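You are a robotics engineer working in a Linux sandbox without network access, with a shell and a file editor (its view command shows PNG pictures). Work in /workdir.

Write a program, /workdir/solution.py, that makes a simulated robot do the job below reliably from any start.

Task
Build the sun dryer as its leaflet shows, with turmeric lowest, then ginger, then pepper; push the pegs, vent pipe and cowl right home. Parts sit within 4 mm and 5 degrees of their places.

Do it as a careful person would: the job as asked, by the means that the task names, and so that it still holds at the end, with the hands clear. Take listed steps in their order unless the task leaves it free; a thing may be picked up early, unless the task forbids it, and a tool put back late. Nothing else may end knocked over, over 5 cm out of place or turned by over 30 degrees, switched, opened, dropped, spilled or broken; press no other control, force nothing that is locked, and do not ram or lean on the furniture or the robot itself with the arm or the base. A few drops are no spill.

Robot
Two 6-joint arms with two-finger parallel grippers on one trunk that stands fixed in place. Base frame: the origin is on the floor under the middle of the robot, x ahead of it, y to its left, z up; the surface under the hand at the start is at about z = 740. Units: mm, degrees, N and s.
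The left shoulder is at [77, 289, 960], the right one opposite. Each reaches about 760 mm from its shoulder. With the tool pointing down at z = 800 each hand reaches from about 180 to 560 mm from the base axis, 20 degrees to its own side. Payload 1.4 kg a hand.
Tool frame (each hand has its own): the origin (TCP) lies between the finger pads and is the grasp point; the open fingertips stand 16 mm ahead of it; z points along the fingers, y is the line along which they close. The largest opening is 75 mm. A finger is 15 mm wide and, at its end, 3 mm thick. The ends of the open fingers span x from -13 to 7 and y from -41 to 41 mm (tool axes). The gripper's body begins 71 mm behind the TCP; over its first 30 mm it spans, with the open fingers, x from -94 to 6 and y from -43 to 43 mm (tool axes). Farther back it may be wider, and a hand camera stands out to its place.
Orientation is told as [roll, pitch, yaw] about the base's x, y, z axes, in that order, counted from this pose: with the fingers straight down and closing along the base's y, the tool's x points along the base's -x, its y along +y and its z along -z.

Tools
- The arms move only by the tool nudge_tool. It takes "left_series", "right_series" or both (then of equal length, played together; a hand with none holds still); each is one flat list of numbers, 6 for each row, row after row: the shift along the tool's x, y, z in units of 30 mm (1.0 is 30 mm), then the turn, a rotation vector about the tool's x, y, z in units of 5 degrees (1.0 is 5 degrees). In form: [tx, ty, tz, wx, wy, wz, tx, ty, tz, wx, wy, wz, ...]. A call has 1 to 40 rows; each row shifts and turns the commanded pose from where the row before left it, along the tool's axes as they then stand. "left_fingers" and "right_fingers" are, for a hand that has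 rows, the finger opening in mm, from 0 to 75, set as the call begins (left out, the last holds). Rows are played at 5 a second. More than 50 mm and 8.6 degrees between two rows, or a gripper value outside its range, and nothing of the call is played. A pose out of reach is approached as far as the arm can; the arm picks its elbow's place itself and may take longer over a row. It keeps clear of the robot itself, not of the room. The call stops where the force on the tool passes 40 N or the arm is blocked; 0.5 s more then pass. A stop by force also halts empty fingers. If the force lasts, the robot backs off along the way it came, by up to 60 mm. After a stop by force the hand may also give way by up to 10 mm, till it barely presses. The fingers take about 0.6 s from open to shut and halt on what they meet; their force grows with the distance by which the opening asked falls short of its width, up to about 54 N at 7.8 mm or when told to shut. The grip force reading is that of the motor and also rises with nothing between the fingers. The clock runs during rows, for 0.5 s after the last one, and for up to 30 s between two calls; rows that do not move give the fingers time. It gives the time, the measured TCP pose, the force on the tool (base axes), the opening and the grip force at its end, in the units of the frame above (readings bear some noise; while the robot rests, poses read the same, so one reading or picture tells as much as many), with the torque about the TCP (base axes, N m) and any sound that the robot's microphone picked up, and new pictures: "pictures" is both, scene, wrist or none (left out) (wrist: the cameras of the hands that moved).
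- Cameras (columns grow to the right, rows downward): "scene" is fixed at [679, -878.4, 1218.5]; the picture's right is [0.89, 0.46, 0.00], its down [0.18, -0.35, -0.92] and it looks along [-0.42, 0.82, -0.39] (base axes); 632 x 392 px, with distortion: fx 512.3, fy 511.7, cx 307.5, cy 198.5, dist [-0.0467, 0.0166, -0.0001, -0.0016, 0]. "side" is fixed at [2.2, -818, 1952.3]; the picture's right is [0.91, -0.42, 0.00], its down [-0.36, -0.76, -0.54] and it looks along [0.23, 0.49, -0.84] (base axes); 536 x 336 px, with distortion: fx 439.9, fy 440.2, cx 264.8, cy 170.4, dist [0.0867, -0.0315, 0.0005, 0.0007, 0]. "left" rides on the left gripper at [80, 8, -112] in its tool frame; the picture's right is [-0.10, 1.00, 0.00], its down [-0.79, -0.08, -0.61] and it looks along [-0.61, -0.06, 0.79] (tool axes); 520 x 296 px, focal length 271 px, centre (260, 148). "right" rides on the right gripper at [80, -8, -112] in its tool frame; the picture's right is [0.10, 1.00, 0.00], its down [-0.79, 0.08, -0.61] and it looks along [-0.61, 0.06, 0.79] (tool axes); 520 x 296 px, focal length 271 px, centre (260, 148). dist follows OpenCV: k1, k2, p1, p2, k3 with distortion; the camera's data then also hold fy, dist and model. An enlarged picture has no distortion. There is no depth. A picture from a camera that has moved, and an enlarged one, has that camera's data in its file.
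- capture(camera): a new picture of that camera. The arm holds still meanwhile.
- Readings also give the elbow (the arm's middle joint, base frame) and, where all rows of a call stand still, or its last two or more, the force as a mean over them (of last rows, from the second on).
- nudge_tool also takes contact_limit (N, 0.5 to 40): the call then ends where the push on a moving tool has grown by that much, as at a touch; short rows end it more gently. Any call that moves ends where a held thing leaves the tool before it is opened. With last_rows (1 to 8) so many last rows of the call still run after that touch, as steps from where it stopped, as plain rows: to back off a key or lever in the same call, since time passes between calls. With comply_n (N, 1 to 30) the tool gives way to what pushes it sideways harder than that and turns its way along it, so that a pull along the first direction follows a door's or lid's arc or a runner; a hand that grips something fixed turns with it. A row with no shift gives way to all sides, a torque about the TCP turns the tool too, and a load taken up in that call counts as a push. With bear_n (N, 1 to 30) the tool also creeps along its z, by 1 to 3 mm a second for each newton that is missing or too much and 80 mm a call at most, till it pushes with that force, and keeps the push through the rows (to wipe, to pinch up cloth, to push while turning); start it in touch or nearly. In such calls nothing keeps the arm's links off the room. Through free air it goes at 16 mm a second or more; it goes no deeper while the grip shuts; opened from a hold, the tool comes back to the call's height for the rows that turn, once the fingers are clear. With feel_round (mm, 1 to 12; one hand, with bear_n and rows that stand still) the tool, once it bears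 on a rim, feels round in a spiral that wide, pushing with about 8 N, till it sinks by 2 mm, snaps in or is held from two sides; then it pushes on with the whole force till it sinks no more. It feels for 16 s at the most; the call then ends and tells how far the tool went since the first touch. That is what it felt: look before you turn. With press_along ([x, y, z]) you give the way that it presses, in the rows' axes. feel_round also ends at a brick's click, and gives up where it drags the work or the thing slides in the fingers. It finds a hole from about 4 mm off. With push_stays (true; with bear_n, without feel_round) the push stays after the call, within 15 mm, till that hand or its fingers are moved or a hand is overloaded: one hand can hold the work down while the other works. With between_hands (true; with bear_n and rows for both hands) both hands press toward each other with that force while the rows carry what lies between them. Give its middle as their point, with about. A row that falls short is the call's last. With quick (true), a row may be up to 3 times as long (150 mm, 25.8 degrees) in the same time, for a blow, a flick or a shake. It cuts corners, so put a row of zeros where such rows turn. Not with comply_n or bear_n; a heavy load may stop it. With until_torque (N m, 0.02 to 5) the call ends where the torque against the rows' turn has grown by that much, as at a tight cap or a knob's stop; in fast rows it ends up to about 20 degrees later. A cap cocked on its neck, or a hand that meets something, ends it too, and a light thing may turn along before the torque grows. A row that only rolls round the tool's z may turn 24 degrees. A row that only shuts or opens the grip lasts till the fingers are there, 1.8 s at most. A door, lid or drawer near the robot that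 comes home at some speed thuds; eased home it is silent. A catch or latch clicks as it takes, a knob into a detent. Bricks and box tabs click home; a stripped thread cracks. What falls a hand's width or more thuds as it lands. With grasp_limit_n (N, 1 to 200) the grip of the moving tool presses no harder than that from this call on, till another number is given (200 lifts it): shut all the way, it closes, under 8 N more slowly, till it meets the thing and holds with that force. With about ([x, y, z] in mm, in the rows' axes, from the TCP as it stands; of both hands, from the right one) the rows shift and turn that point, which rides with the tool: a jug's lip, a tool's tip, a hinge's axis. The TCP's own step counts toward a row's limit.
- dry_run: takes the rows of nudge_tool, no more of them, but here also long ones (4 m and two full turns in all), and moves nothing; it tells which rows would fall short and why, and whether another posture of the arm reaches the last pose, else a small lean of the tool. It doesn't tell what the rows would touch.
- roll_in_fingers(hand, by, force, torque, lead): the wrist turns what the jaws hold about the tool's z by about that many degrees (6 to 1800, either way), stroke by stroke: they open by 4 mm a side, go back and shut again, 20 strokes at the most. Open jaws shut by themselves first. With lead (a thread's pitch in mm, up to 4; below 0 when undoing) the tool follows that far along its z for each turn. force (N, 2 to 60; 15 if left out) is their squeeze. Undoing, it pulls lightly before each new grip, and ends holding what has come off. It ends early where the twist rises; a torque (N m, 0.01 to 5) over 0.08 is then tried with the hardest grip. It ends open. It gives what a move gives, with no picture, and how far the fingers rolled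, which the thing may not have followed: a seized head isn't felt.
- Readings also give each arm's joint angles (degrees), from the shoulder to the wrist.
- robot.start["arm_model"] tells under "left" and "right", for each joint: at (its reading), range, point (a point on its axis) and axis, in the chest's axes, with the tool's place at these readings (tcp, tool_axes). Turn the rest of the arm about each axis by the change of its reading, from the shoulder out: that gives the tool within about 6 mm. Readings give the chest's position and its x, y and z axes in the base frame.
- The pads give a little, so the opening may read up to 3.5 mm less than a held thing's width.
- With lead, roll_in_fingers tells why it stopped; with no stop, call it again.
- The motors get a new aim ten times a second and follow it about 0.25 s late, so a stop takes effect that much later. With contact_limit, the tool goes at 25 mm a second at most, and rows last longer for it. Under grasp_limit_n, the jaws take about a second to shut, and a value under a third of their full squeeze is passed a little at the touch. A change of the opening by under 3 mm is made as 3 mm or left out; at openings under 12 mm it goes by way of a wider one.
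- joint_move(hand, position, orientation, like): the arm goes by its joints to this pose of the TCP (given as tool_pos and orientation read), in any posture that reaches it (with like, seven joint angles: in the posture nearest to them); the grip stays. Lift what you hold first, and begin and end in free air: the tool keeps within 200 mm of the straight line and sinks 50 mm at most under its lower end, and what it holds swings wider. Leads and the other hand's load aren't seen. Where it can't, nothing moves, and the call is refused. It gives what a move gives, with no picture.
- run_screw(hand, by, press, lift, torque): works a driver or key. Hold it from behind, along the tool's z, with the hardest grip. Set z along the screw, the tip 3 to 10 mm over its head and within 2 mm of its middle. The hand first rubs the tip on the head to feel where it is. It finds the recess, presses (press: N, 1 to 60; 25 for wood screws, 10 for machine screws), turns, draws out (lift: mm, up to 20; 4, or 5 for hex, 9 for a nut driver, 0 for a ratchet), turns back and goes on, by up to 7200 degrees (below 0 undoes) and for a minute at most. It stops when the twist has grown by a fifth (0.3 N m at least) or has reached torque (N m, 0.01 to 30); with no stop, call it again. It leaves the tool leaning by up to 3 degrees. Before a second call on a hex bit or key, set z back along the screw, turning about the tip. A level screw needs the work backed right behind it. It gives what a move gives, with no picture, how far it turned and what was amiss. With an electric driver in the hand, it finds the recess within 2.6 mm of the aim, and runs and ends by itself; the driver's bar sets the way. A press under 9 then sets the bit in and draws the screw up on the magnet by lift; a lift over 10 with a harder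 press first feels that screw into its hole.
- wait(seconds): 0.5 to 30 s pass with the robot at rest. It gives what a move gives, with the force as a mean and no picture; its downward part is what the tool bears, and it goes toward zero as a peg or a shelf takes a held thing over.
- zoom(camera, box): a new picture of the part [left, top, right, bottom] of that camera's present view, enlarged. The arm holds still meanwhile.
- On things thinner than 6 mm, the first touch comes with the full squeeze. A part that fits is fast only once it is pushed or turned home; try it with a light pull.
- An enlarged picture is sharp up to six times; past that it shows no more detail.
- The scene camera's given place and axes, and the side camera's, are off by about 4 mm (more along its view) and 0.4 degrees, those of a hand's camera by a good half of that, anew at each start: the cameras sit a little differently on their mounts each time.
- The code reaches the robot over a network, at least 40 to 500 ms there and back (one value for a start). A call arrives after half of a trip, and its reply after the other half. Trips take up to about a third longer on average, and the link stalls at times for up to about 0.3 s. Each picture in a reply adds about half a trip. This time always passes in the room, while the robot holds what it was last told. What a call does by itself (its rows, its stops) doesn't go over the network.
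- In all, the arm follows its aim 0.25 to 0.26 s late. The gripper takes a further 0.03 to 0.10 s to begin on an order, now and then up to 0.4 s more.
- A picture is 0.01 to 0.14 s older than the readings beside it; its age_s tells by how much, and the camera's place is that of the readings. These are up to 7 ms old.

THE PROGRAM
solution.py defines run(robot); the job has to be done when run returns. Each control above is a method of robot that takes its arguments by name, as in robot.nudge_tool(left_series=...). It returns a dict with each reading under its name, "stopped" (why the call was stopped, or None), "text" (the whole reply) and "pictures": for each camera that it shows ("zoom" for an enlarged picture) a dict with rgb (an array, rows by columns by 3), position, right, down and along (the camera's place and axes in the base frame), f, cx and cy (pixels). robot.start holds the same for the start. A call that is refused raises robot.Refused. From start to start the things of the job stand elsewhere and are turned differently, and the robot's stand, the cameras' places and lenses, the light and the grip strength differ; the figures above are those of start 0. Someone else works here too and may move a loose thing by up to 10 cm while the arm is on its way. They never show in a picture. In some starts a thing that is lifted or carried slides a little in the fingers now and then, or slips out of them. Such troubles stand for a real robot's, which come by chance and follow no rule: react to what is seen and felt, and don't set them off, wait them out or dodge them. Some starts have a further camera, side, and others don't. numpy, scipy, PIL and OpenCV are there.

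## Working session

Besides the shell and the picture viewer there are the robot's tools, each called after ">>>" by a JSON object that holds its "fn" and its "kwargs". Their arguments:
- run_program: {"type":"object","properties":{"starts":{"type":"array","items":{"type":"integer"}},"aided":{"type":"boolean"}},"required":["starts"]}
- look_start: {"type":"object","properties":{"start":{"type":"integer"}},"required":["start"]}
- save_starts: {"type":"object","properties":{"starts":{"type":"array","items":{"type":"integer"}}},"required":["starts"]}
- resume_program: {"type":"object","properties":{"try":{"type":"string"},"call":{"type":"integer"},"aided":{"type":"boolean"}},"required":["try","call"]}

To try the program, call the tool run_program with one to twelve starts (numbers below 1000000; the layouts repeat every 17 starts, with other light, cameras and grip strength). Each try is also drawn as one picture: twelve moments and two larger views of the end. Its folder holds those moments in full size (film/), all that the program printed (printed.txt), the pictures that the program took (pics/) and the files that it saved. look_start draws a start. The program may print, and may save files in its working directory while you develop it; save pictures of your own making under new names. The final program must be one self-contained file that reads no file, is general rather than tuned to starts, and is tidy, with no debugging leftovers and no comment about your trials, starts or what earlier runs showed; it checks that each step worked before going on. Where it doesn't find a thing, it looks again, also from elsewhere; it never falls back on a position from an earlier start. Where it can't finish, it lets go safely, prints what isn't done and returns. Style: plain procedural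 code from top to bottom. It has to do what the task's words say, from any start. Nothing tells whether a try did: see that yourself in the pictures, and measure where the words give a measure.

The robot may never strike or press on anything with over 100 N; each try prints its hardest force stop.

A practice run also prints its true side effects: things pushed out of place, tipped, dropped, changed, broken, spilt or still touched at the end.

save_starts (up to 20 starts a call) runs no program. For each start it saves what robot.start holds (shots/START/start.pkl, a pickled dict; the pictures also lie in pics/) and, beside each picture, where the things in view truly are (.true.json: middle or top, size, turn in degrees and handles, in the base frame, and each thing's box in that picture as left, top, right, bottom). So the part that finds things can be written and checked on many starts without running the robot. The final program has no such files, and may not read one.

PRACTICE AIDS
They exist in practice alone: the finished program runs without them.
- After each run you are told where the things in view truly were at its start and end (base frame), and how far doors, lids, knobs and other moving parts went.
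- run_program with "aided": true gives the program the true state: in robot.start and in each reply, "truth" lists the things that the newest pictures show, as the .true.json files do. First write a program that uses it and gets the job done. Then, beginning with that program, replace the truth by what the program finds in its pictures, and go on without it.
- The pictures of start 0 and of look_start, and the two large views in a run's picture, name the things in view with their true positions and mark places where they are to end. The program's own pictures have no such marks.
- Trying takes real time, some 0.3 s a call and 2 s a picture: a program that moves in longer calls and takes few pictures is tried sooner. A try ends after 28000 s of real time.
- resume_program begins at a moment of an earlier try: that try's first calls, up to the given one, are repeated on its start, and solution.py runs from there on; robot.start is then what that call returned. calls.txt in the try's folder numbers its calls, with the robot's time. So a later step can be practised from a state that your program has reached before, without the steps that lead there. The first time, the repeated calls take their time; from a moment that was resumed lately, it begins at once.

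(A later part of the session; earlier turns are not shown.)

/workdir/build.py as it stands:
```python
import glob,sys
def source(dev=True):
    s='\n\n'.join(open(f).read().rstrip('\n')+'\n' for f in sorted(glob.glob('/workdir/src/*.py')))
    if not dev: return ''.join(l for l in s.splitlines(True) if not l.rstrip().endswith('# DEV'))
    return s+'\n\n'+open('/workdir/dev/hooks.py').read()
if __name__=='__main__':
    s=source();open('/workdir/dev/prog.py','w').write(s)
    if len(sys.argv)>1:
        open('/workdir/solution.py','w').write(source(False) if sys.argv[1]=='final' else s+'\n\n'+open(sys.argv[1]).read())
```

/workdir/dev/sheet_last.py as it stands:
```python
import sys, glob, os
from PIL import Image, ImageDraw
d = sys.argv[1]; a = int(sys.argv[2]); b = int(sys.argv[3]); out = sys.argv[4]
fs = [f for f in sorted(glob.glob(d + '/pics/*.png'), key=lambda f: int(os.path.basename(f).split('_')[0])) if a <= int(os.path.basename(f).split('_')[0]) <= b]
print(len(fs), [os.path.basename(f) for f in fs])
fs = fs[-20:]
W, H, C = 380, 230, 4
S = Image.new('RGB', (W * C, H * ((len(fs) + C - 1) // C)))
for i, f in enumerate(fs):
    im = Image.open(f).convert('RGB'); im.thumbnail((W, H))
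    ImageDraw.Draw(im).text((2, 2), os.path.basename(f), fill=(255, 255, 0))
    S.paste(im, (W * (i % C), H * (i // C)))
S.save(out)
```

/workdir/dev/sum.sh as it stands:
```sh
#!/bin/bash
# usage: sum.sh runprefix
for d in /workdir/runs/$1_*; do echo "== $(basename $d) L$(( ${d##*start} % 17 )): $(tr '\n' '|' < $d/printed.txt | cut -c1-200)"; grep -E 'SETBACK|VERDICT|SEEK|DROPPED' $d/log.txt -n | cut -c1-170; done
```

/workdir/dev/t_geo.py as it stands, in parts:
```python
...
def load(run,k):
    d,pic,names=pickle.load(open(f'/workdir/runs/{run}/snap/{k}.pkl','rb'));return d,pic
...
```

>>> {"fn": "run_program", "kwargs": {"starts": [406,352,345,348], "aided": true}}

```text
start 406: the program ran to its end; ended at 1347 s after 869 calls; force stops 0; side effects: none; picture: runs/063_start406/film.png
truly, at the start (base frame, mm): slate dryer base middle [489.0, 2.0, 760.0], turned 91.0 degrees; dryer side middle [490.0, -191.0, 832.0], turned -81.0 degrees; dryer side middle [499.0, -240.0, 832.0], turned 99.0 degrees; black back panel middle [509.0, -304.0, 814.0], turned 9.0 degrees; turmeric tray middle [263.0, 376.0, 749.0], turned -96.0 degrees; ginger tray middle [389.0, 282.0, 749.0], turned -92.0 degrees; pepper tray middle [458.0, 486.0, 749.0], turned -31.0 degrees; framed front pane middle [517.0, -353.0, 814.0], turned 9.0 degrees; glazed dryer roof middle [311.0, -285.0, 754.0], turned -95.0 degrees; roof peg middle [291.0, -30.0, 747.0], turned 170.0 degrees; roof peg middle [283.0, 96.0, 747.0], turned -169.0 degrees; black vent pipe middle [512.0, 268.0, 754.0], turned -151.0 degrees; vent cowl middle [496.0, 345.0, 754.0], turned -120.0 degrees; panel holder middle [503.0, -270.0, 756.0], turned -81.0 degrees; sun dryer leaflet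 middle [717.0, 213.0, 873.0], turned -92.0 degrees; red handwheel middle [310.0, 625.0, 748.0], turned -90.0 degrees
truly, at the end (base frame, mm): slate dryer base middle [490.0, 2.0, 760.0], turned 91.0 degrees; dryer side middle [492.0, -73.0, 840.0], turned 91.0 degrees; dryer side middle [488.0, 77.0, 840.0], turned -89.0 degrees; black back panel middle [548.0, 3.0, 822.0], turned 91.0 degrees; turmeric tray middle [490.0, 2.0, 799.0], turned 91.0 degrees; ginger tray middle [490.0, 2.0, 831.0], turned -89.0 degrees; pepper tray middle [491.0, 1.0, 863.0], turned -89.0 degrees; framed front pane middle [432.0, 0.0, 822.0], turned 91.0 degrees; glazed dryer roof middle [491.0, 1.0, 899.0], turned -89.0 degrees; roof peg middle [488.0, 85.0, 904.0], turned -88.0 degrees; roof peg middle [492.0, -82.0, 904.0], turned 91.0 degrees; black vent pipe middle [491.0, 1.0, 926.0], turned -178.0 degrees; vent cowl middle [491.0, 1.0, 958.0], turned 166.0 degrees; red handwheel middle [310.0, 625.0, 748.0], turned -90.0 degrees; press spindle middle [495.0, 645.0, 785.0], turned -90.0 degrees; press beam middle [400.0, 695.0, 750.0], turned -90.0 degrees
Working on the ginger: the ginger slipped out of the fingers
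The dryer is built.
setbacks 1 cpu 64

start 352: the program ran to its end; ended at 1586 s after 967 calls; force stops 0; side effects: none; picture: runs/063_start352/film.png
truly, at the start (base frame, mm): slate dryer base middle [421.0, -115.0, 760.0], turned -19.0 degrees; dryer side middle [521.0, -330.0, 832.0], turned -63.0 degrees; dryer side middle [543.0, -375.0, 832.0], turned 117.0 degrees; black back panel middle [573.0, -433.0, 814.0], turned 27.0 degrees; turmeric tray middle [201.0, 42.0, 749.0], turned -100.0 degrees; ginger tray middle [396.0, 99.0, 749.0], turned -83.0 degrees; pepper tray middle [225.0, 275.0, 749.0], turned 131.0 degrees; framed front pane middle [595.0, -477.0, 814.0], turned 27.0 degrees; glazed dryer roof middle [305.0, -396.0, 754.0], turned -103.0 degrees; roof peg middle [226.0, -73.0, 747.0], turned 132.0 degrees; roof peg middle [206.0, -151.0, 747.0], turned -110.0 degrees; black vent pipe middle [512.0, 140.0, 754.0], turned 126.0 degrees; vent cowl middle [574.0, 249.0, 754.0], turned 100.0 degrees; panel holder middle [557.0, -401.0, 756.0], turned -63.0 degrees; sun dryer leaflet middle [686.0, -18.0, 873.0], turned -87.0 degrees
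truly, at the end (base frame, mm): slate dryer base middle [424.0, -116.0, 760.0], turned -19.0 degrees; dryer side middle [495.0, -141.0, 840.0], turned 161.0 degrees; dryer side middle [353.0, -92.0, 840.0], turned -19.0 degrees; black back panel middle [405.0, -170.0, 822.0], turned -19.0 degrees; turmeric tray middle [424.0, -115.0, 799.0], turned -19.0 degrees; ginger tray middle [423.0, -116.0, 831.0], turned -19.0 degrees; pepper tray middle [423.0, -116.0, 863.0], turned 161.0 degrees; framed front pane middle [443.0, -61.0, 822.0], turned -19.0 degrees; glazed dryer roof middle [423.0, -116.0, 899.0], turned -19.0 degrees; roof peg middle [502.0, -143.0, 904.0], turned 159.0 degrees; roof peg middle [345.0, -89.0, 904.0], turned -19.0 degrees; black vent pipe middle [423.0, -116.0, 926.0], turned 86.0 degrees; vent cowl middle [423.0, -116.0, 958.0], turned 50.0 degrees; press spindle middle [445.0, 495.0, 785.0], turned -90.0 degrees; red handwheel middle [260.0, 475.0, 748.0], turned -90.0 degrees; brass column middle [445.0, 555.0, 792.0], turned -90.0 degrees
The dryer is built.
setbacks 0 cpu 64

start 345: the program ran to its end; ended at 1395 s after 960 calls; force stops 1, the hardest at 40 N; side effects: none; picture: runs/063_start345/film.png
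truly, at the start (base frame, mm): slate dryer base middle [448.0, -73.0, 760.0], turned 178.0 degrees; dryer side middle [448.0, -252.0, 832.0], turned -88.0 degrees; dryer side middle [449.0, -302.0, 832.0], turned 92.0 degrees; black back panel middle [452.0, -367.0, 814.0], turned 2.0 degrees; turmeric tray middle [239.0, 173.0, 749.0], turned 54.0 degrees; ginger tray middle [409.0, 201.0, 749.0], turned -90.0 degrees; pepper tray middle [289.0, 365.0, 749.0], turned 175.0 degrees; framed front pane middle [453.0, -417.0, 814.0], turned 2.0 degrees; glazed dryer roof middle [273.0, -296.0, 754.0], turned -89.0 degrees; roof peg middle [257.0, 4.0, 747.0], turned 84.0 degrees; roof peg middle [274.0, -94.0, 747.0], turned -90.0 degrees; black vent pipe middle [539.0, 102.0, 754.0], turned -69.0 degrees; vent cowl middle [524.0, 237.0, 754.0], turned -167.0 degrees; panel holder middle [450.0, -332.0, 756.0], turned -88.0 degrees
truly, at the end (base frame, mm): slate dryer base middle [448.0, -73.0, 760.0], turned 178.0 degrees; dryer side middle [523.0, -76.0, 840.0], turned 178.0 degrees; dryer side middle [374.0, -70.0, 840.0], turned -2.0 degrees; black back panel middle [447.0, -130.0, 822.0], turned -2.0 degrees; turmeric tray middle [448.0, -72.0, 799.0], turned 178.0 degrees; ginger tray middle [449.0, -73.0, 831.0], turned -3.0 degrees; pepper tray middle [449.0, -72.0, 863.0], turned 178.0 degrees; framed front pane middle [452.0, -15.0, 822.0], turned -2.0 degrees; glazed dryer roof middle [449.0, -73.0, 899.0], turned 178.0 degrees; roof peg middle [366.0, -70.0, 904.0], turned -2.0 degrees; roof peg middle [532.0, -77.0, 904.0], turned 177.0 degrees; black vent pipe middle [449.0, -73.0, 926.0], turned 73.0 degrees; vent cowl middle [449.0, -73.0,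 958.0], turned 176.0 degrees; press spindle middle [445.0, 595.0, 785.0], turned -90.0 degrees; red handwheel middle [260.0, 575.0, 748.0], turned -90.0 degrees; brass column middle [445.0, 655.0, 792.0], turned -90.0 degrees
Working on the roof: the roof was not where it had been seen
Working on the peg 1: the base was not where it had been seen
Setting the peg 1 aside: the arm was stopped on its way
The dryer is built.
setbacks 2 cpu 94

start 348: the program ran to its end; ended at 1226 s after 849 calls; force stops 0; side effects: none; picture: runs/063_start348/film.png
truly, at the start (base frame, mm): slate dryer base middle [471.0, -190.0, 760.0], turned 26.0 degrees; dryer side middle [598.0, -387.0, 832.0], turned -96.0 degrees; dryer side middle [592.0, -437.0, 832.0], turned 84.0 degrees; black back panel middle [585.0, -502.0, 814.0], turned -6.0 degrees; turmeric tray middle [278.0, 58.0, 749.0], turned 135.0 degrees; ginger tray middle [435.0, 55.0, 749.0], turned -90.0 degrees; pepper tray middle [311.0, 216.0, 749.0], turned 4.0 degrees; framed front pane middle [579.0, -551.0, 814.0], turned -6.0 degrees; glazed dryer roof middle [357.0, -501.0, 754.0], turned -87.0 degrees; roof peg middle [251.0, -56.0, 747.0], turned -6.0 degrees; roof peg middle [280.0, -313.0, 747.0], turned -1.0 degrees; black vent pipe middle [544.0, -5.0, 754.0], turned -129.0 degrees; vent cowl middle [565.0, 136.0, 754.0], turned 134.0 degrees; red handwheel middle [310.0, 425.0, 748.0], turned -90.0 degrees; wing nut middle [315.0, 515.0, 749.0], turned -120.0 degrees; press beam middle [400.0, 495.0, 750.0], turned -90.0 degrees
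truly, at the end (base frame, mm): slate dryer base middle [471.0, -190.0, 760.0], turned 26.0 degrees; dryer side middle [539.0, -157.0, 840.0], turned -154.0 degrees; dryer side middle [404.0, -224.0, 840.0], turned 27.0 degrees; black back panel middle [446.0, -138.0, 822.0], turned 27.0 degrees; turmeric tray middle [472.0, -190.0, 799.0], turned 27.0 degrees; ginger tray middle [472.0, -191.0, 831.0], turned -153.0 degrees; pepper tray middle [471.0, -192.0, 863.0], turned 27.0 degrees; framed front pane middle [497.0, -242.0, 822.0], turned 27.0 degrees; glazed dryer roof middle [472.0, -191.0, 899.0], turned 26.0 degrees; roof peg middle [397.0, -228.0, 904.0], turned 26.0 degrees; roof peg middle [546.0, -153.0, 904.0], turned -154.0 degrees; black vent pipe middle [472.0, -191.0, 926.0], turned 119.0 degrees; vent cowl middle [472.0, -191.0, 958.0], turned 131.0 degrees; red handwheel middle [310.0, 425.0, 748.0], turned -90.0 degrees; wing nut middle [315.0, 515.0, 749.0], turned -120.0 degrees; press spindle middle [495.0, 445.0, 785.0], turned -90.0 degrees
The dryer is built.
setbacks 0 cpu 60
```

```bash
cd /workdir && dev/sum.sh 063; n=$(grep -n "SETBACK peg 1" runs/063_start345/log.txt | cut -d: -f1); sed -n "$((n-62)),$((n+50))p" runs/063_start345/log.txt | cut -c1-200 | grep -v "snap "
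```

```text
== 063_start345 L5: Working on the roof: the roof was not where it had been seen|Working on the peg 1: the base was not where it had been seen|Setting the peg 1 aside: the arm was stopped on its way|The dryer is built.|s
1846:SETBACK roof the roof was not where it had been seen 
1975:  SEEK roof [([239.0, -360.0, 754.0], -88.0, 0, [740.0, 768.0])]
2432:SETBACK peg 1 the base was not where it had been seen 
2438:  SETBACK aside the arm was stopped on its way
2721:  SEEK ginger [([448.0, -73.0, 831.0], -2.0, 0, [822.0, 840.0])]
3891:VERDICT side 1:0.3 side 2:1.3 back:1.8 turmeric:1.3 ginger:1.2 pepper:2.0 pane:2.1 roof:1.4 peg 1:2.0 peg 2:0.9 pipe:1.5 cowl:1.7
== 063_start348 L8: The dryer is built.|setbacks 0 cpu 60|
3099:VERDICT side 1:0.7 side 2:0.3 back:0.9 turmeric:1.0 ginger:1.1 pepper:1.5 pane:0.4 roof:0.9 peg 1:1.6 peg 2:0.8 pipe:0.9 cowl:0.9
== 063_start352 L12: The dryer is built.|setbacks 0 cpu 64|
3473:VERDICT side 1:0.3 side 2:0.7 back:1.0 turmeric:1.2 ginger:1.3 pepper:1.4 pane:0.6 roof:1.6 peg 1:0.6 peg 2:1.9 pipe:1.7 cowl:1.8
== 063_start406 L15: Working on the ginger: the ginger slipped out of the fingers|The dryer is built.|setbacks 1 cpu 64|
1271:SETBACK ginger the ginger slipped out of the fingers 
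1448:  SEEK ginger [([389.0, 282.0, 749.0], -92.0, 0, [740.0, 758.0])]
3409:VERDICT side 1:0.9 side 2:0.5 back:0.3 turmeric:0.2 ginger:0.2 pepper:1.7 pane:1.1 roof:1.8 peg 1:0.5 peg 2:2.2 pipe:1.9 cowl:2.0
      fit scene f2503 roof m0.89 n303 w1.2 d0.6mm 0.1deg
      fit scene f2503 pepper m0.63 n62 w1.0 d0.1mm 0.1deg
      fit scene f2503 pane m0.86 n17 w1.1 d0.1mm 0.1deg
      fit scene f2503 side 1 m0.86 n63 w1.4 d0.1mm 0.0deg
      fit right f464 roof m0.87 n57 w1.9 d0.3mm 0.1deg
      fit right f464 side 1 m0.88 n62 w2.8 d0.5mm 0.1deg
      fit scene f2503 peg 1 m0.90 n142 w3.4 d2.7mm 0.9deg
      fit right f464 peg 1 m0.34 n214 w1.3 d0.6mm 0.7deg
      fit right f464 peg 1 m0.69 n188 w2.9 d3.3mm 0.5deg
      fit scene f2503 peg 1 m0.65 n135 w1.5 d1.5mm 0.2deg
      fit scene f2503 peg 1 m0.92 n142 w20.7 d2.8mm 2.4deg
      fit right f464 peg 1 m0.41 n220 w1.7 d1.4mm 0.5deg
      fit right f464 peg 1 m0.70 n184 w17.2 d4.9mm 1.1deg
      fit scene f2503 peg 1 m0.61 n136 w1.8 d0.9mm 0.5deg
  grip peg 1 [0.69 0.65] slid [-1.96 -0.05  1.64 -0.39 -0.72  0.42]
  doubt 0.67 helper False
    truth peg 1 in base [119.52  -0.28 182.73] est [122.13   0.09 180.03] yaw 178.00 est 177.50 tilt 0 [916.0, 930.0] [47.0, 14.0, 14.0]
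== checkpoint hover peg 1 call 596 cpu 53 wall 616
  miss 3.06
  [597] 857s nudge_tool right n1 3.0mm pos[575.1, -72.4, 942.2] F[-5.6, -2.5, -1.7] gap13.0 g53.5 
  miss 1.17
  miss 16.79
  [598] 858s nudge_tool right n3 14.9mm pos[569.7, -71.7, 924.6] F[3.6, 2.4, 0.4] gap13.0 g54.5 
  miss 0.84
  [599] 859s nudge_tool right n1 2.9mm pos[571.6, -72.8, 924.4] F[5.8, 2.7, 0.8] gap13.0 g53.8 
  miss 1.87
  [600] 860s nudge_tool right n1 4.1mm pos[573.5, -74.2, 929.1] F[-7.7, -3.8, -1.7] gap13.0 g53.4 
  miss 3.94
  [601] 860s nudge_tool right n1 5.3mm pos[571.6, -75.3, 925.1] F[1.3, 2.1, 1.3] gap13.0 g53.8 
  miss 0.90
  [602] 861s nudge_tool right n1 7.1mm pos[567.6, -72.0, 922.9] F[7.3, 2.7, 1.1] gap13.0 g54.2 contact_limit=16
  at [14.99 -0.54  0.54] lag 0.30 [ 0.87 -0.41  2.16  0.11 -0.1   0.09]
  [603] 863s nudge_tool right n2 5.0mm pos[562.7, -70.5, 924.9] F[4.9, 1.7, -1.7] gap13.0 g54.1 contact_limit=16
  at [10.99 -0.39  0.53] lag -0.59 [ 0.61  0.77 -0.11  0.12  0.07  0.09]
  [604] 863s nudge_tool right n1 3.8mm pos[561.1, -70.7, 925.5] F[7.8, 3.5, -0.5] gap13.0 g54.4 contact_limit=16
  at [ 6.99 -0.25  0.52] lag 1.84 [-1.76  0.47  0.62 -0.03 -0.23  0.17]
  [605] 865s nudge_tool right n3 8.7mm pos[556.2, -70.6, 926.5] F[8.7, 4.0, -2.0] gap13.0 g53.9 contact_limit=16
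  at [0.  0.  0.5] lag 4.01 [-4.12  0.25  0.86  0.15 -0.99  0.73]
  [606] 866s nudge_tool right n2 6.9mm pos[551.7, -70.2, 927.0] F[-2.4, -2.3, -6.3] gap13.0 g53.7 contact_limit=16
  at [0.  0.  0.5] lag -0.49 [-0.54  0.42 -1.95 -0.23  0.25 -0.17]
  [607] 866s zoom camera=scene box=[331, 106, 437, 172]
  [608] 866s zoom camera=right box=[136, 26, 393, 173]
      fit scene f2506 roof m0.30 n335 w1.2 d0.8mm 0.5deg
      fit scene f2506 side 1 m0.23 n70 w1.5 d0.1mm 0.1deg
      fit scene f2506 pepper m0.20 n69 w1.1 d0.1mm 0.2deg
      fit scene f2506 pane m0.22 n19 w1.2 d0.4mm 0.2deg
      fit right f546 side 1 m0.53 n93 w3.2 d1.4mm 0.4deg
      fit right f546 roof m0.47 n111 w2.6 d1.5mm 0.1deg
  lead [ 5.81 -0.03 -4.49 -0.28  1.19 -0.71]
  [609] 867s nudge_tool right n3 7.3mm pos[554.1, -71.0, 924.2] F[5.8, 3.1, -0.1] gap13.0 g54.1 
  [610] 868s nudge_tool right n2 8.2mm pos[556.8, -74.0, 922.9] F[-4.3, -1.2, -2.0] gap13.0 g54.1 contact_limit=16
  at [ 6.99 -0.25  0.52] lag 3.85 [ 4.17 -0.38 -0.07  0.16  0.96 -0.17]
  [611] 869s nudge_tool right n2 7.4mm pos[557.8, -73.9, 924.1] F[-7.1, -3.8, -7.0] gap13.0 g54.3 contact_limit=16
  at [ 6.99 -0.25  0.52] lag 2.49 [ 2.57 -0.62 -0.5   0.28  0.66 -0.13]
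  [612] 871s nudge_tool right n4 13.8mm pos[565.9, -75.1, 923.2] F[-8.3, -2.3, -3.9] gap13.0 g54.4 contact_limit=16
  at [18.99 -0.68  0.55] lag 6.65 [ 6.65 -0.84 -1.74 -0.31  1.92 -0.2 ]
  [613] 872s nudge_tool right n2 9.3mm pos[580.0, -70.7, 930.6] F[-4.8, -2.1, -1.0] gap13.0 g54.0 contact_limit=16
  at [18.99 -0.68  0.55] lag -8.63 [-9.9   1.5   0.02 -0.22 -2.36  0.46]
  [614] 873s nudge_tool right n4 14.5mm pos[579.1, -74.8, 944.4] F[-4.7, -2.5, -2.7] gap13.0 g53.9 contact_limit=16
  at [21.94 -0.8  16.06] lag -3.93 [-4.72  0.19 -1.14 -0.24 -1.35  0.32]
SETBACK peg 1 the base was not where it had been seen 
  [615] 875s nudge_tool right n7 24.1mm pos[581.5, -74.2, 966.8] F[-5.0, -1.9, -1.6] gap13.0 g54.3 
  leg right 4.49 [ 24.95  58.27  23.43  67.25 101.47  24.31]
  lead [ 2.74 -0.31 -3.53 -0.22  0.37 -0.12]
  [616] 876s nudge_tool right n2 4.5mm pos[578.1, -76.8, 951.3] F[-18.1, -7.8, -12.0] gap13.0 g54.1 
  [617] 877s nudge_tool right n25 515.1mm pos[575.8, -76.4, 946.0] F[3.9, 1.7, 0.6] gap13.0 g54.1  STOPPED stopped in row 2 (right hand): the force on the tool passed its limit at 40 N (the readings a
  SETBACK aside the arm was stopped on its way
  [618] 884s nudge_tool right n30 549.7mm pos[311.0, -454.5, 836.1] F[0.9, -0.1, 0.6] gap13.0 g53.9  || stops so far: 1, the hardest at 40 N
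  leg right 2.59 [-41.09   5.82 134.86  25.12  59.77 -67.78]
  [619] 884s zoom camera=scene box=[328, 297, 450, 372]
  [620] 884s zoom camera=right box=[138, 0, 395, 146]
      fit scene f2167 peg 1 m0.79 n166 w3.1 d1.8mm 0.6deg
      fit right f549 peg 1 m0.61 n217 w1.7 d0.8mm 0.6deg
      fit right f549 peg 1 m0.62 n216 w3.4 d0.3mm 0.5deg
      fit scene f2167 peg 1 m0.78 n167 w1.7 d1.8mm 0.4deg
      fit scene f2167 peg 1 m0.79 n165 w16.7 d3.4mm 0.8deg
      fit right f549 peg 1 m0.60 n228 w2.2 d1.8mm 0.6deg
      fit right f549 peg 1 m0.62 n216 w20.1 d0.4mm 0.6deg
      fit scene f2167 peg 1 m0.78 n167 w1.7 d2.2mm 0.5deg
  grip peg 1 [0.62 0.78] slid [-1.29  0.03  0.36 -0.18 -0.71  0.47]
  doubt 1.38 helper False
  [621] 886s nudge_tool right n7 26.7mm pos[309.9, -455.1, 810.4] F[-0.6, 0.2, 1.6] gap13.0 g54.0  || stops so far: 1, the hardest at 40 N
  leg right 1.09 [-41.28   9.77 137.9   17.94  59.78 -68.51]
  miss 0.40
  [622] 886s capture camera=scene
  [623] 886s capture camera=right
      fit scene f429 shelf m0.78 n298 w0.3 d0.6mm 0.1deg
      fit scene f429 holder m0.94 n188 w0.2 d0.1mm 0.0deg
      fit scene f429 side 2 m0.79 n80 w0.3 d0.1mm 0.2deg
      fit scene f429 leaflet m0.58 n99 w0.2 d0.6mm 0.1deg
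      fit scene f429 peg 2 m0.96 n22 w0.2 d0.0mm 0.0deg
      fit scene f429 roof m0.97 n75 w0.2 d0.5mm 0.1deg
      fit right f271 holder m0.93 n375 w0.4 d2.0mm 0.2deg
      fit right f271 side 2 m0.70 n95 w0.5 d0.2mm 0.1deg
      fit right f271 back m0.98 n33 w0.4 d0.1mm 0.1deg
  [624] 886s zoom camera=scene box=[336, 309, 441, 374]
  [625] 886s zoom camera=right box=[137, 0, 397, 148]
      fit scene f2496 peg 1 m0.77 n194 w3.3 d1.7mm 0.4deg
      fit right f542 peg 1 m0.63 n229 w1.6 d1.1mm 0.3deg
      fit right f542 peg 1 m0.67 n220 w3.4 d1.2mm 0.5deg
      fit scene f2496 peg 1 m0.77 n192 w1.6 d2.1mm 0.4deg
      fit scene f2496 peg 1 m0.77 n195 w19.1 d3.1mm 0.5deg
      fit right f542 peg 1 m0.61 n230 w2.0 d2.1mm 0.4deg
      fit right f542 peg 1 m0.66 n220 w20.1 d1.5mm 0.7deg
      fit scene f2496 peg 1 m0.78 n192 w1.7 d2.8mm 0.5deg
```

```bash
cd /workdir && python3 build.py final && python3 -m py_compile solution.py && python3 dev/lint.py && cp solution.py dev/final_v2.py && diff dev/final_v1.py dev/final_v2.py | grep -c '^[<>]'; grep -c "if True" solution.py; md5sum solution.py
```

```text
unused top ['run']
2359 lines; longest 138
53
0
d6990a14934a47d5cbb4963169109922  solution.py
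```

>>> {"fn": "run_program", "kwargs": {"starts": [407,408,409,410,411,412]}}

```text
start 407: the program ran to its end; ended at 2244 s after 1210 calls; force stops 0; side effects: none; picture: runs/064_start407/film.png
truly, at the start (base frame, mm): slate dryer base middle [398.0, -25.0, 760.0], turned -86.0 degrees; dryer side middle [613.0, -235.0, 832.0], turned -121.0 degrees; dryer side middle [587.0, -277.0, 832.0], turned 59.0 degrees; black back panel middle [553.0, -333.0, 814.0], turned -31.0 degrees; turmeric tray middle [257.0, 357.0, 749.0], turned 179.0 degrees; ginger tray middle [279.0, 203.0, 749.0], turned -110.0 degrees; pepper tray middle [484.0, 405.0, 749.0], turned 175.0 degrees; framed front pane middle [527.0, -376.0, 814.0], turned -31.0 degrees; glazed dryer roof middle [309.0, -331.0, 754.0], turned 87.0 degrees; roof peg middle [220.0, -18.0, 747.0], turned -6.0 degrees; roof peg middle [167.0, -204.0, 747.0], turned 87.0 degrees; black vent pipe middle [534.0, 81.0, 754.0], turned 60.0 degrees; vent cowl middle [508.0, 258.0, 754.0], turned -141.0 degrees; sun dryer leaflet middle [690.0, 101.0, 873.0], turned -91.0 degrees; panel holder middle [571.0, -303.0, 756.0], turned -121.0 degrees
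truly, at the end (base frame, mm): slate dryer base middle [398.0, -25.0, 760.0], turned -86.0 degrees; dryer side middle [402.0, -104.0, 841.0], turned 94.0 degrees; dryer side middle [392.0, 53.0, 841.0], turned -86.0 degrees; black back panel middle [440.0, -21.0, 902.0], turned 104.0 degrees; turmeric tray middle [257.0, 357.0, 749.0], turned 179.0 degrees; ginger tray middle [279.0, 203.0, 749.0], turned -110.0 degrees; pepper tray middle [484.0, 405.0, 749.0], turned 175.0 degrees; framed front pane middle [527.0, -376.0, 814.0], turned -31.0 degrees; glazed dryer roof middle [309.0, -331.0, 754.0], turned 87.0 degrees; roof peg middle [262.0, -57.0, 747.0], turned 68.0 degrees; roof peg middle [466.0, -239.0, 747.0], turned -156.0 degrees; black vent pipe middle [416.0, 267.0, 755.0], turned -5.0 degrees; vent cowl middle [508.0, 258.0, 754.0], turned -141.0 degrees; press spindle middle [445.0, 595.0, 785.0], turned -90.0 degrees; red handwheel middle [260.0, 575.0, 748.0], turned -90.0 degrees; brass column middle [445.0, 655.0, 792.0], turned -90.0 degrees
Working on the back: the back did not stay where it was put
Working on the back: with this grip, the place for the back is out of reach
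Working on the back: with this grip, the place for the back is out of reach
Working on the back: with this grip, the place for the back is out of reach
Working on the back: with this grip, the place for the back is out of reach
Working on the back: the back was not where it had been seen
Working on the back: something held the arm up
Working on the back: with this grip, the place for the back is out of reach
Working on the back: the back was not where it had been seen
Stopped: the back did not come to sit in its place
Not done: back, turmeric, ginger, pepper, pane, roof, peg 1, peg 2, pipe, cowl

start 408: the program ran to its end; ended at 976 s after 707 calls; force stops 0; side effects: none; picture: runs/064_start408/film.png
truly, at the start (base frame, mm): slate dryer base middle [401.0, -89.0, 760.0], turned -98.0 degrees; dryer side middle [540.0, -285.0, 832.0], turned -101.0 degrees; dryer side middle [530.0, -334.0, 832.0], turned 79.0 degrees; black back panel middle [518.0, -398.0, 814.0], turned -11.0 degrees; turmeric tray middle [212.0, 137.0, 749.0], turned -102.0 degrees; ginger tray middle [360.0, 134.0, 749.0], turned -81.0 degrees; pepper tray middle [348.0, 360.0, 749.0], turned -43.0 degrees; framed front pane middle [509.0, -447.0, 814.0], turned -11.0 degrees; glazed dryer roof middle [281.0, -374.0, 754.0], turned -64.0 degrees; roof peg middle [216.0, -66.0, 747.0], turned 131.0 degrees; roof peg middle [183.0, -1.0, 747.0], turned -157.0 degrees; black vent pipe middle [563.0, 43.0, 754.0], turned -92.0 degrees; vent cowl middle [476.0, 101.0, 754.0], turned -147.0 degrees; panel holder middle [525.0, -363.0, 756.0], turned -101.0 degrees
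truly, at the end (base frame, mm): slate dryer base middle [401.0, -89.0, 760.0], turned -98.0 degrees; dryer side middle [411.0, -15.0, 840.0], turned -97.0 degrees; dryer side middle [391.0, -164.0, 840.0], turned 83.0 degrees; black back panel middle [459.0, -97.0, 822.0], turned 82.0 degrees; turmeric tray middle [402.0, -89.0, 799.0], turned 83.0 degrees; ginger tray middle [402.0, -89.0, 831.0], turned -97.0 degrees; pepper tray middle [401.0, -90.0, 863.0], turned -97.0 degrees; framed front pane middle [344.0, -82.0, 822.0], turned 82.0 degrees; glazed dryer roof middle [402.0, -89.0, 899.0], turned -97.0 degrees; roof peg middle [412.0, -7.0, 904.0], turned -97.0 degrees; roof peg middle [391.0, -172.0, 904.0], turned 82.0 degrees; black vent pipe middle [402.0, -89.0, 926.0], turned 145.0 degrees; vent cowl middle [402.0, -89.0, 958.0], turned 160.0 degrees; press spindle middle [445.0, 545.0, 785.0], turned -90.0 degrees; red handwheel middle [260.0, 525.0, 748.0], turned -90.0 degrees; brass column middle [445.0, 605.0, 792.0], turned -90.0 degrees
The dryer is built.

start 409: the program ran to its end; ended at 1088 s after 768 calls; force stops 0; side effects: none; picture: runs/064_start409/film.png
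truly, at the start (base frame, mm): slate dryer base middle [485.0, -80.0, 760.0], turned 69.0 degrees; dryer side middle [609.0, -291.0, 832.0], turned -112.0 degrees; dryer side middle [590.0, -338.0, 832.0], turned 68.0 degrees; black back panel middle [566.0, -398.0, 814.0], turned -22.0 degrees; turmeric tray middle [337.0, 176.0, 749.0], turned 162.0 degrees; ginger tray middle [501.0, 157.0, 749.0], turned -86.0 degrees; pepper tray middle [385.0, 371.0, 749.0], turned 82.0 degrees; framed front pane middle [547.0, -444.0, 814.0], turned -22.0 degrees; glazed dryer roof middle [356.0, -403.0, 754.0], turned -97.0 degrees; roof peg middle [291.0, 32.0, 747.0], turned 11.0 degrees; roof peg middle [318.0, -119.0, 747.0], turned -176.0 degrees; black vent pipe middle [617.0, 193.0, 754.0], turned -61.0 degrees; vent cowl middle [601.0, 283.0, 754.0], turned -101.0 degrees; panel holder middle [579.0, -365.0, 756.0], turned -112.0 degrees; red handwheel middle [360.0, 525.0, 748.0], turned -90.0 degrees
truly, at the end (base frame, mm): slate dryer base middle [485.0, -80.0, 760.0], turned 69.0 degrees; dryer side middle [512.0, -10.0, 840.0], turned -111.0 degrees; dryer side middle [459.0, -150.0, 840.0], turned 70.0 degrees; black back panel middle [540.0, -100.0, 822.0], turned 70.0 degrees; turmeric tray middle [485.0, -79.0, 799.0], turned 70.0 degrees; ginger tray middle [485.0, -79.0, 831.0], turned -110.0 degrees; pepper tray middle [485.0, -80.0, 863.0], turned -111.0 degrees; framed front pane middle [431.0, -59.0, 822.0], turned 69.0 degrees; glazed dryer roof middle [486.0, -79.0, 899.0], turned -111.0 degrees; roof peg middle [456.0, -158.0, 904.0], turned 69.0 degrees; roof peg middle [515.0, -1.0, 904.0], turned -109.0 degrees; black vent pipe middle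 [486.0, -79.0, 926.0], turned -170.0 degrees; vent cowl middle [486.0, -79.0, 958.0], turned -137.0 degrees; red handwheel middle [360.0, 525.0, 748.0], turned -90.0 degrees; press spindle middle [545.0, 545.0, 785.0], turned -90.0 degrees; press beam middle [450.0, 595.0, 750.0], turned -90.0 degrees
The dryer is built.

start 410: the program ran to its end; ended at 1262 s after 717 calls; force stops 0; side effects: none; picture: runs/064_start410/film.png
truly, at the start (base frame, mm): slate dryer base middle [447.0, 26.0, 760.0], turned -93.0 degrees; dryer side middle [508.0, -221.0, 832.0], turned -97.0 degrees; dryer side middle [502.0, -270.0, 832.0], turned 83.0 degrees; black back panel middle [494.0, -335.0, 814.0], turned -7.0 degrees; turmeric tray middle [254.0, 191.0, 749.0], turned -92.0 degrees; ginger tray middle [404.0, 273.0, 749.0], turned -66.0 degrees; pepper tray middle [488.0, 483.0, 749.0], turned 107.0 degrees; framed front pane middle [487.0, -385.0, 814.0], turned -7.0 degrees; glazed dryer roof middle [302.0, -246.0, 754.0], turned -87.0 degrees; roof peg middle [309.0, 57.0, 747.0], turned -73.0 degrees; roof peg middle [313.0, -101.0, 747.0], turned 173.0 degrees; black vent pipe middle [541.0, 249.0, 754.0], turned 5.0 degrees; vent cowl middle [571.0, 352.0, 754.0], turned -89.0 degrees; panel holder middle [498.0, -300.0, 756.0], turned -97.0 degrees; red handwheel middle [310.0, 625.0, 748.0], turned -90.0 degrees
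truly, at the end (base frame, mm): slate dryer base middle [447.0, 26.0, 760.0], turned -93.0 degrees; dryer side middle [451.0, 102.0, 840.0], turned -93.0 degrees; dryer side middle [444.0, -49.0, 840.0], turned 88.0 degrees; black back panel middle [505.0, 24.0, 822.0], turned 87.0 degrees; turmeric tray middle [447.0, 26.0, 799.0], turned 87.0 degrees; ginger tray middle [448.0, 27.0, 831.0], turned -93.0 degrees; pepper tray middle [448.0, 27.0, 863.0], turned 87.0 degrees; framed front pane middle [390.0, 30.0, 822.0], turned 87.0 degrees; glazed dryer roof middle [448.0, 26.0, 899.0], turned -93.0 degrees; roof peg middle [451.0, 110.0, 904.0], turned -92.0 degrees; roof peg middle [443.0, -57.0, 904.0], turned 87.0 degrees; black vent pipe middle [448.0, 26.0, 926.0], turned -153.0 degrees; vent cowl middle [448.0, 26.0, 958.0], turned -122.0 degrees; red handwheel middle [310.0, 625.0, 748.0], turned -90.0 degrees; press spindle middle [495.0, 645.0, 785.0], turned -90.0 degrees; panel holder middle [498.0, -300.0, 756.0], turned -97.0 degrees
Working on the side 1: the fingers missed the peg 2
The dryer is built.

start 411: the program ran to its end; ended at 1293 s after 781 calls; force stops 0; side effects: none; picture: runs/064_start411/film.png
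truly, at the start (base frame, mm): slate dryer base middle [453.0, -126.0, 760.0], turned 0.0 degrees; dryer side middle [553.0, -325.0, 832.0], turned -92.0 degrees; dryer side middle [551.0, -375.0, 832.0], turned 88.0 degrees; black back panel middle [549.0, -440.0, 814.0], turned -2.0 degrees; turmeric tray middle [259.0, 39.0, 749.0], turned -89.0 degrees; ginger tray middle [429.0, 110.0, 749.0], turned -89.0 degrees; pepper tray middle [384.0, 272.0, 749.0], turned 12.0 degrees; framed front pane middle [547.0, -490.0, 814.0], turned -2.0 degrees; glazed dryer roof middle [320.0, -436.0, 754.0], turned -95.0 degrees; roof peg middle [278.0, -70.0, 747.0], turned -161.0 degrees; roof peg middle [304.0, -257.0, 747.0], turned 142.0 degrees; black vent pipe middle [528.0, 105.0, 754.0], turned 70.0 degrees; vent cowl middle [589.0, 261.0, 754.0], turned -1.0 degrees; panel holder middle [550.0, -405.0, 756.0], turned -92.0 degrees
truly, at the end (base frame, mm): slate dryer base middle [453.0, -126.0, 760.0], turned 0.0 degrees; dryer side middle [528.0, -126.0, 840.0], turned -180.0 degrees; dryer side middle [378.0, -126.0, 840.0], turned 0.0 degrees; black back panel middle [453.0, -184.0, 822.0], turned 0.0 degrees; turmeric tray middle [452.0, -125.0, 799.0], turned 0.0 degrees; ginger tray middle [454.0, -126.0, 831.0], turned 180.0 degrees; pepper tray middle [452.0, -126.0, 863.0], turned 0.0 degrees; framed front pane middle [452.0, -68.0, 822.0], turned 0.0 degrees; glazed dryer roof middle [452.0, -125.0, 899.0], turned 0.0 degrees; roof peg middle [369.0, -126.0, 904.0], turned 0.0 degrees; roof peg middle [535.0, -126.0, 904.0], turned -179.0 degrees; black vent pipe middle [452.0, -125.0, 926.0], turned 91.0 degrees; vent cowl middle [452.0, -125.0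, 958.0], turned -46.0 degrees; red handwheel middle [310.0, 475.0, 748.0], turned -90.0 degrees; wing nut middle [315.0, 565.0, 749.0], turned -120.0 degrees; press spindle middle [495.0, 495.0, 785.0], turned -90.0 degrees
The dryer is built.

start 412: the program ran to its end; ended at 1197 s after 829 calls; force stops 0; side effects: none; picture: runs/064_start412/film.png
truly, at the start (base frame, mm): slate dryer base middle [424.0, -133.0, 760.0], turned -97.0 degrees; dryer side middle [495.0, -321.0, 832.0], turned -87.0 degrees; dryer side middle [497.0, -371.0, 832.0], turned 93.0 degrees; black back panel middle [500.0, -436.0, 814.0], turned 3.0 degrees; turmeric tray middle [223.0, 107.0, 749.0], turned 101.0 degrees; ginger tray middle [367.0, 94.0, 749.0], turned -89.0 degrees; pepper tray middle [349.0, 278.0, 749.0], turned -163.0 degrees; framed front pane middle [503.0, -486.0, 814.0], turned 3.0 degrees; glazed dryer roof middle [309.0, -409.0, 754.0], turned -90.0 degrees; roof peg middle [267.0, -177.0, 747.0], turned -29.0 degrees; roof peg middle [221.0, -254.0, 747.0], turned 23.0 degrees; black vent pipe middle [531.0, 45.0, 754.0], turned -74.0 degrees; vent cowl middle [501.0, 218.0, 754.0], turned 146.0 degrees; panel holder middle [498.0, -401.0, 756.0], turned -87.0 degrees; sun dryer leaflet middle [682.0, -36.0, 873.0], turned -91.0 degrees
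truly, at the end (base frame, mm): slate dryer base middle [424.0, -133.0, 760.0], turned -97.0 degrees; dryer side middle [434.0, -59.0, 840.0], turned -97.0 degrees; dryer side middle [415.0, -208.0, 840.0], turned 83.0 degrees; black back panel middle [481.0, -141.0, 822.0], turned 83.0 degrees; turmeric tray middle [424.0, -133.0, 799.0], turned -97.0 degrees; ginger tray middle [425.0, -133.0, 831.0], turned -97.0 degrees; pepper tray middle [425.0, -133.0, 863.0], turned 83.0 degrees; framed front pane middle [366.0, -127.0, 822.0], turned 83.0 degrees; glazed dryer roof middle [425.0, -134.0, 899.0], turned -97.0 degrees; roof peg middle [414.0, -216.0, 904.0], turned 83.0 degrees; roof peg middle [435.0, -51.0, 904.0], turned -97.0 degrees; black vent pipe middle [425.0, -134.0, 926.0], turned 143.0 degrees; vent cowl middle [425.0, -134.0, 958.0], turned 138.0 degrees; press spindle middle [445.0, 495.0, 785.0], turned -90.0 degrees; brass column middle [445.0, 555.0, 792.0], turned -90.0 degrees; press beam middle [350.0, 545.0, 750.0], turned -90.0 degrees
The dryer is built.
```

View /workdir/runs/064_start407/film.png

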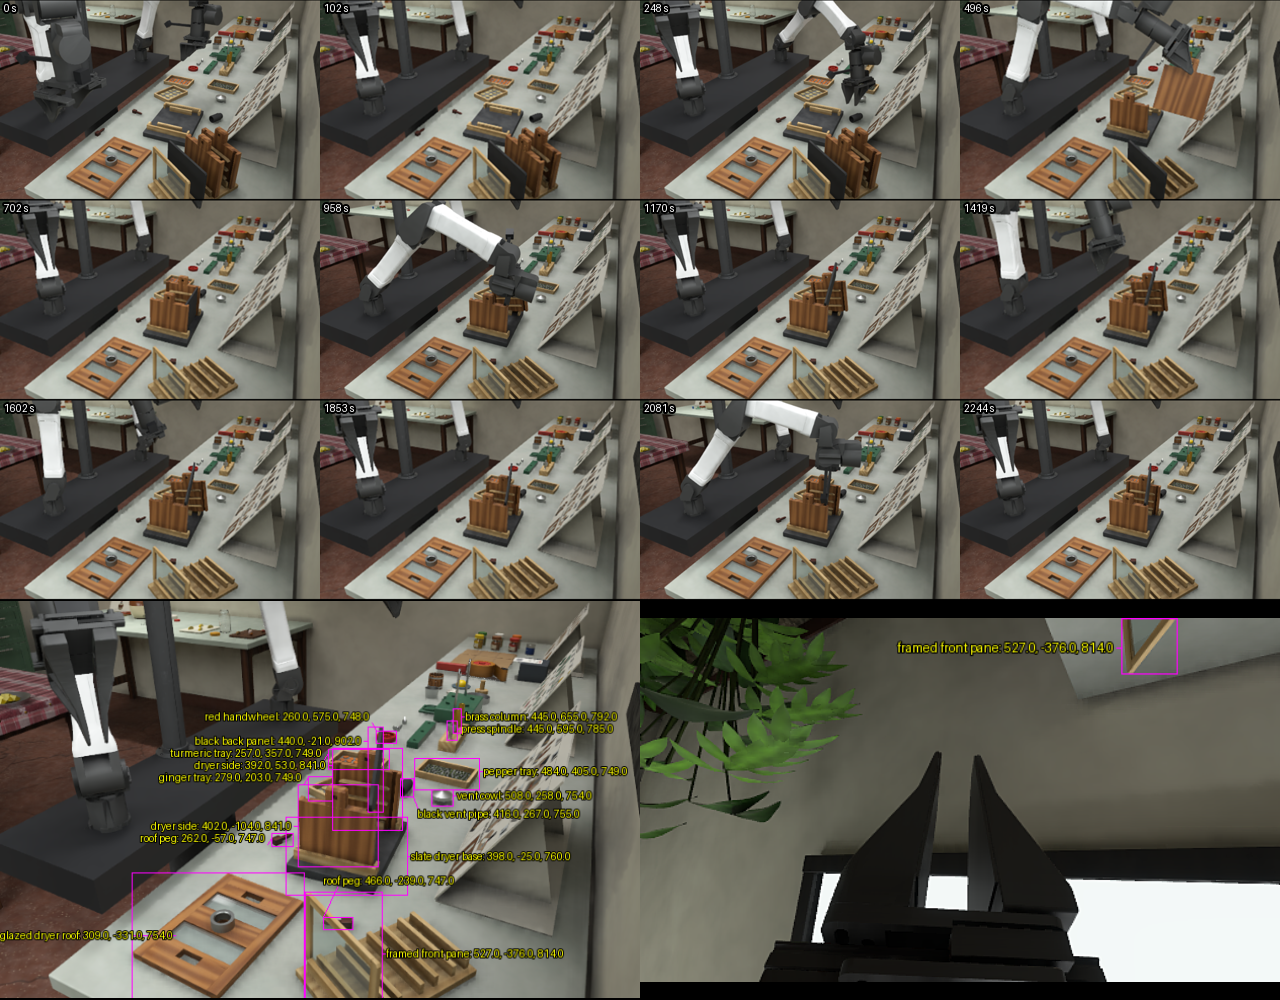

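```bash
cd /workdir; python3 - <<'EOF'
L=[l.split() for l in open('/workdir/runs/064_start407/calls.txt') if l.strip()]
t=[float(l[1]) for l in L]
s=''
for i in range(290,560):
    d=t[i]-t[i-1]; k=L[i][3][0]
    s+= (f"[{L[i][0]}@{t[i]:.0f}]" if int(L[i][0])%25==0 else '') + (f"{d:.1f} " if k=='n' else k)
print(s)
EOF
```

```text
1.8 1.6 1.2 1.4 1.2 cz3.9 1.4 [300@501]3.4 1.2 3.7 1.3 zc2.6 1.2 1.0 1.0 cczc1.2 1.0 1.0 1.8 0.9 1.0 1.7 1.0 1.2 zc[325@528]1.3 2.1 1.4 1.5 cz2.6 1.4 8.8 1.0 1.1 7.3 cczz3.5 2.3 2.0 1.2 zz1.8 1.0 1.6 [350@573]1.4 2.0 cz4.9 1.2 3.3 1.3 zc2.2 1.0 1.2 zc1.2 1.2 1.2 1.2 1.0 1.2 1.0 zc1.5 [375@604]1.6 1.4 1.5 zz2.9 1.2 6.4 1.6 4.8 cczz3.0 1.2 2.6 1.6 zz1.8 1.0 1.6 1.1 1.4 [400@644]1.2 cz6.3 1.2 3.3 zc2.4 1.2 zc1.2 1.0 1.0 1.2 1.0 1.0 2.6 3.0 2.8 1.0 zc1.9 [425@680]1.4 1.6 zz2.4 4.2 1.2 1.4 zz9.6 1.0 1.6 7.0 1.2 cczz3.6 cz1.4 1.6 1.6 [450@726]2.2 2.4 2.4 1.3 0.9 cz2.7 zc2.7 1.2 1.2 1.0 1.0 zc5.4 zcz5.7 1.2 1.4 1.2 [475@762]1.2 1.0 1.0 1.0 1.1 1.3 1.2 1.2 1.5 1.2 1.3 1.6 1.5 1.4 1.6 zz1.9 3.2 1.6 6.2 1.2 zz9.6 [500@807]1.6 c6.9 c3.6 c3.5 c3.7 c7.1 1.2 c5.3 c5.8 1.1 6.5 c3.6 c3.5 c3.6 c[525@869]3.6 1.2 c6.2 c5.5 c6.3 1.2 7.0 c3.9 c4.6 c3.7 c6.5 3.2 28.4 7.6 1.2 ccz[550@959]z3.0 zz2.0 1.0 1.6 1.4 1.9 zz
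```

```bash
cd /workdir && python3 - <<'EOF'
import glob,os,json
fs=sorted(glob.glob('runs/064_start407/pics/*.json'),key=lambda f:int(os.path.basename(f).split('_')[0]))
print([os.path.basename(f)[:-5] for f in fs if 425<int(os.path.basename(f).split('_')[0])<545])
print(json.load(open(fs[150])).keys())
EOF
python3 dev/sheet_last.py runs/064_start407 432 530 /tmp/s407.png >/dev/null
```

```text
['426_right', '427_zoom', '428_zoom', '433_zoom', '434_zoom', '441_right', '442_zoom', '446_zoom', '447_right', '451_zoom', '452_right', '463_zoom', '464_right', '468_zoom', '469_zoom', '474_zoom', '475_zoom', '482_scene', '483_left', '484_zoom', '485_zoom', '487_left', '488_zoom', '497_left', '498_zoom', '500_zoom', '501_left', '507_zoom', '508_left', '510_zoom', '511_left', '513_zoom', '533_zoom', '534_zoom', '541_zoom', '542_zoom']
dict_keys(['position', 'right', 'down', 'along', 'f', 'cx', 'cy', 'age_s'])
```

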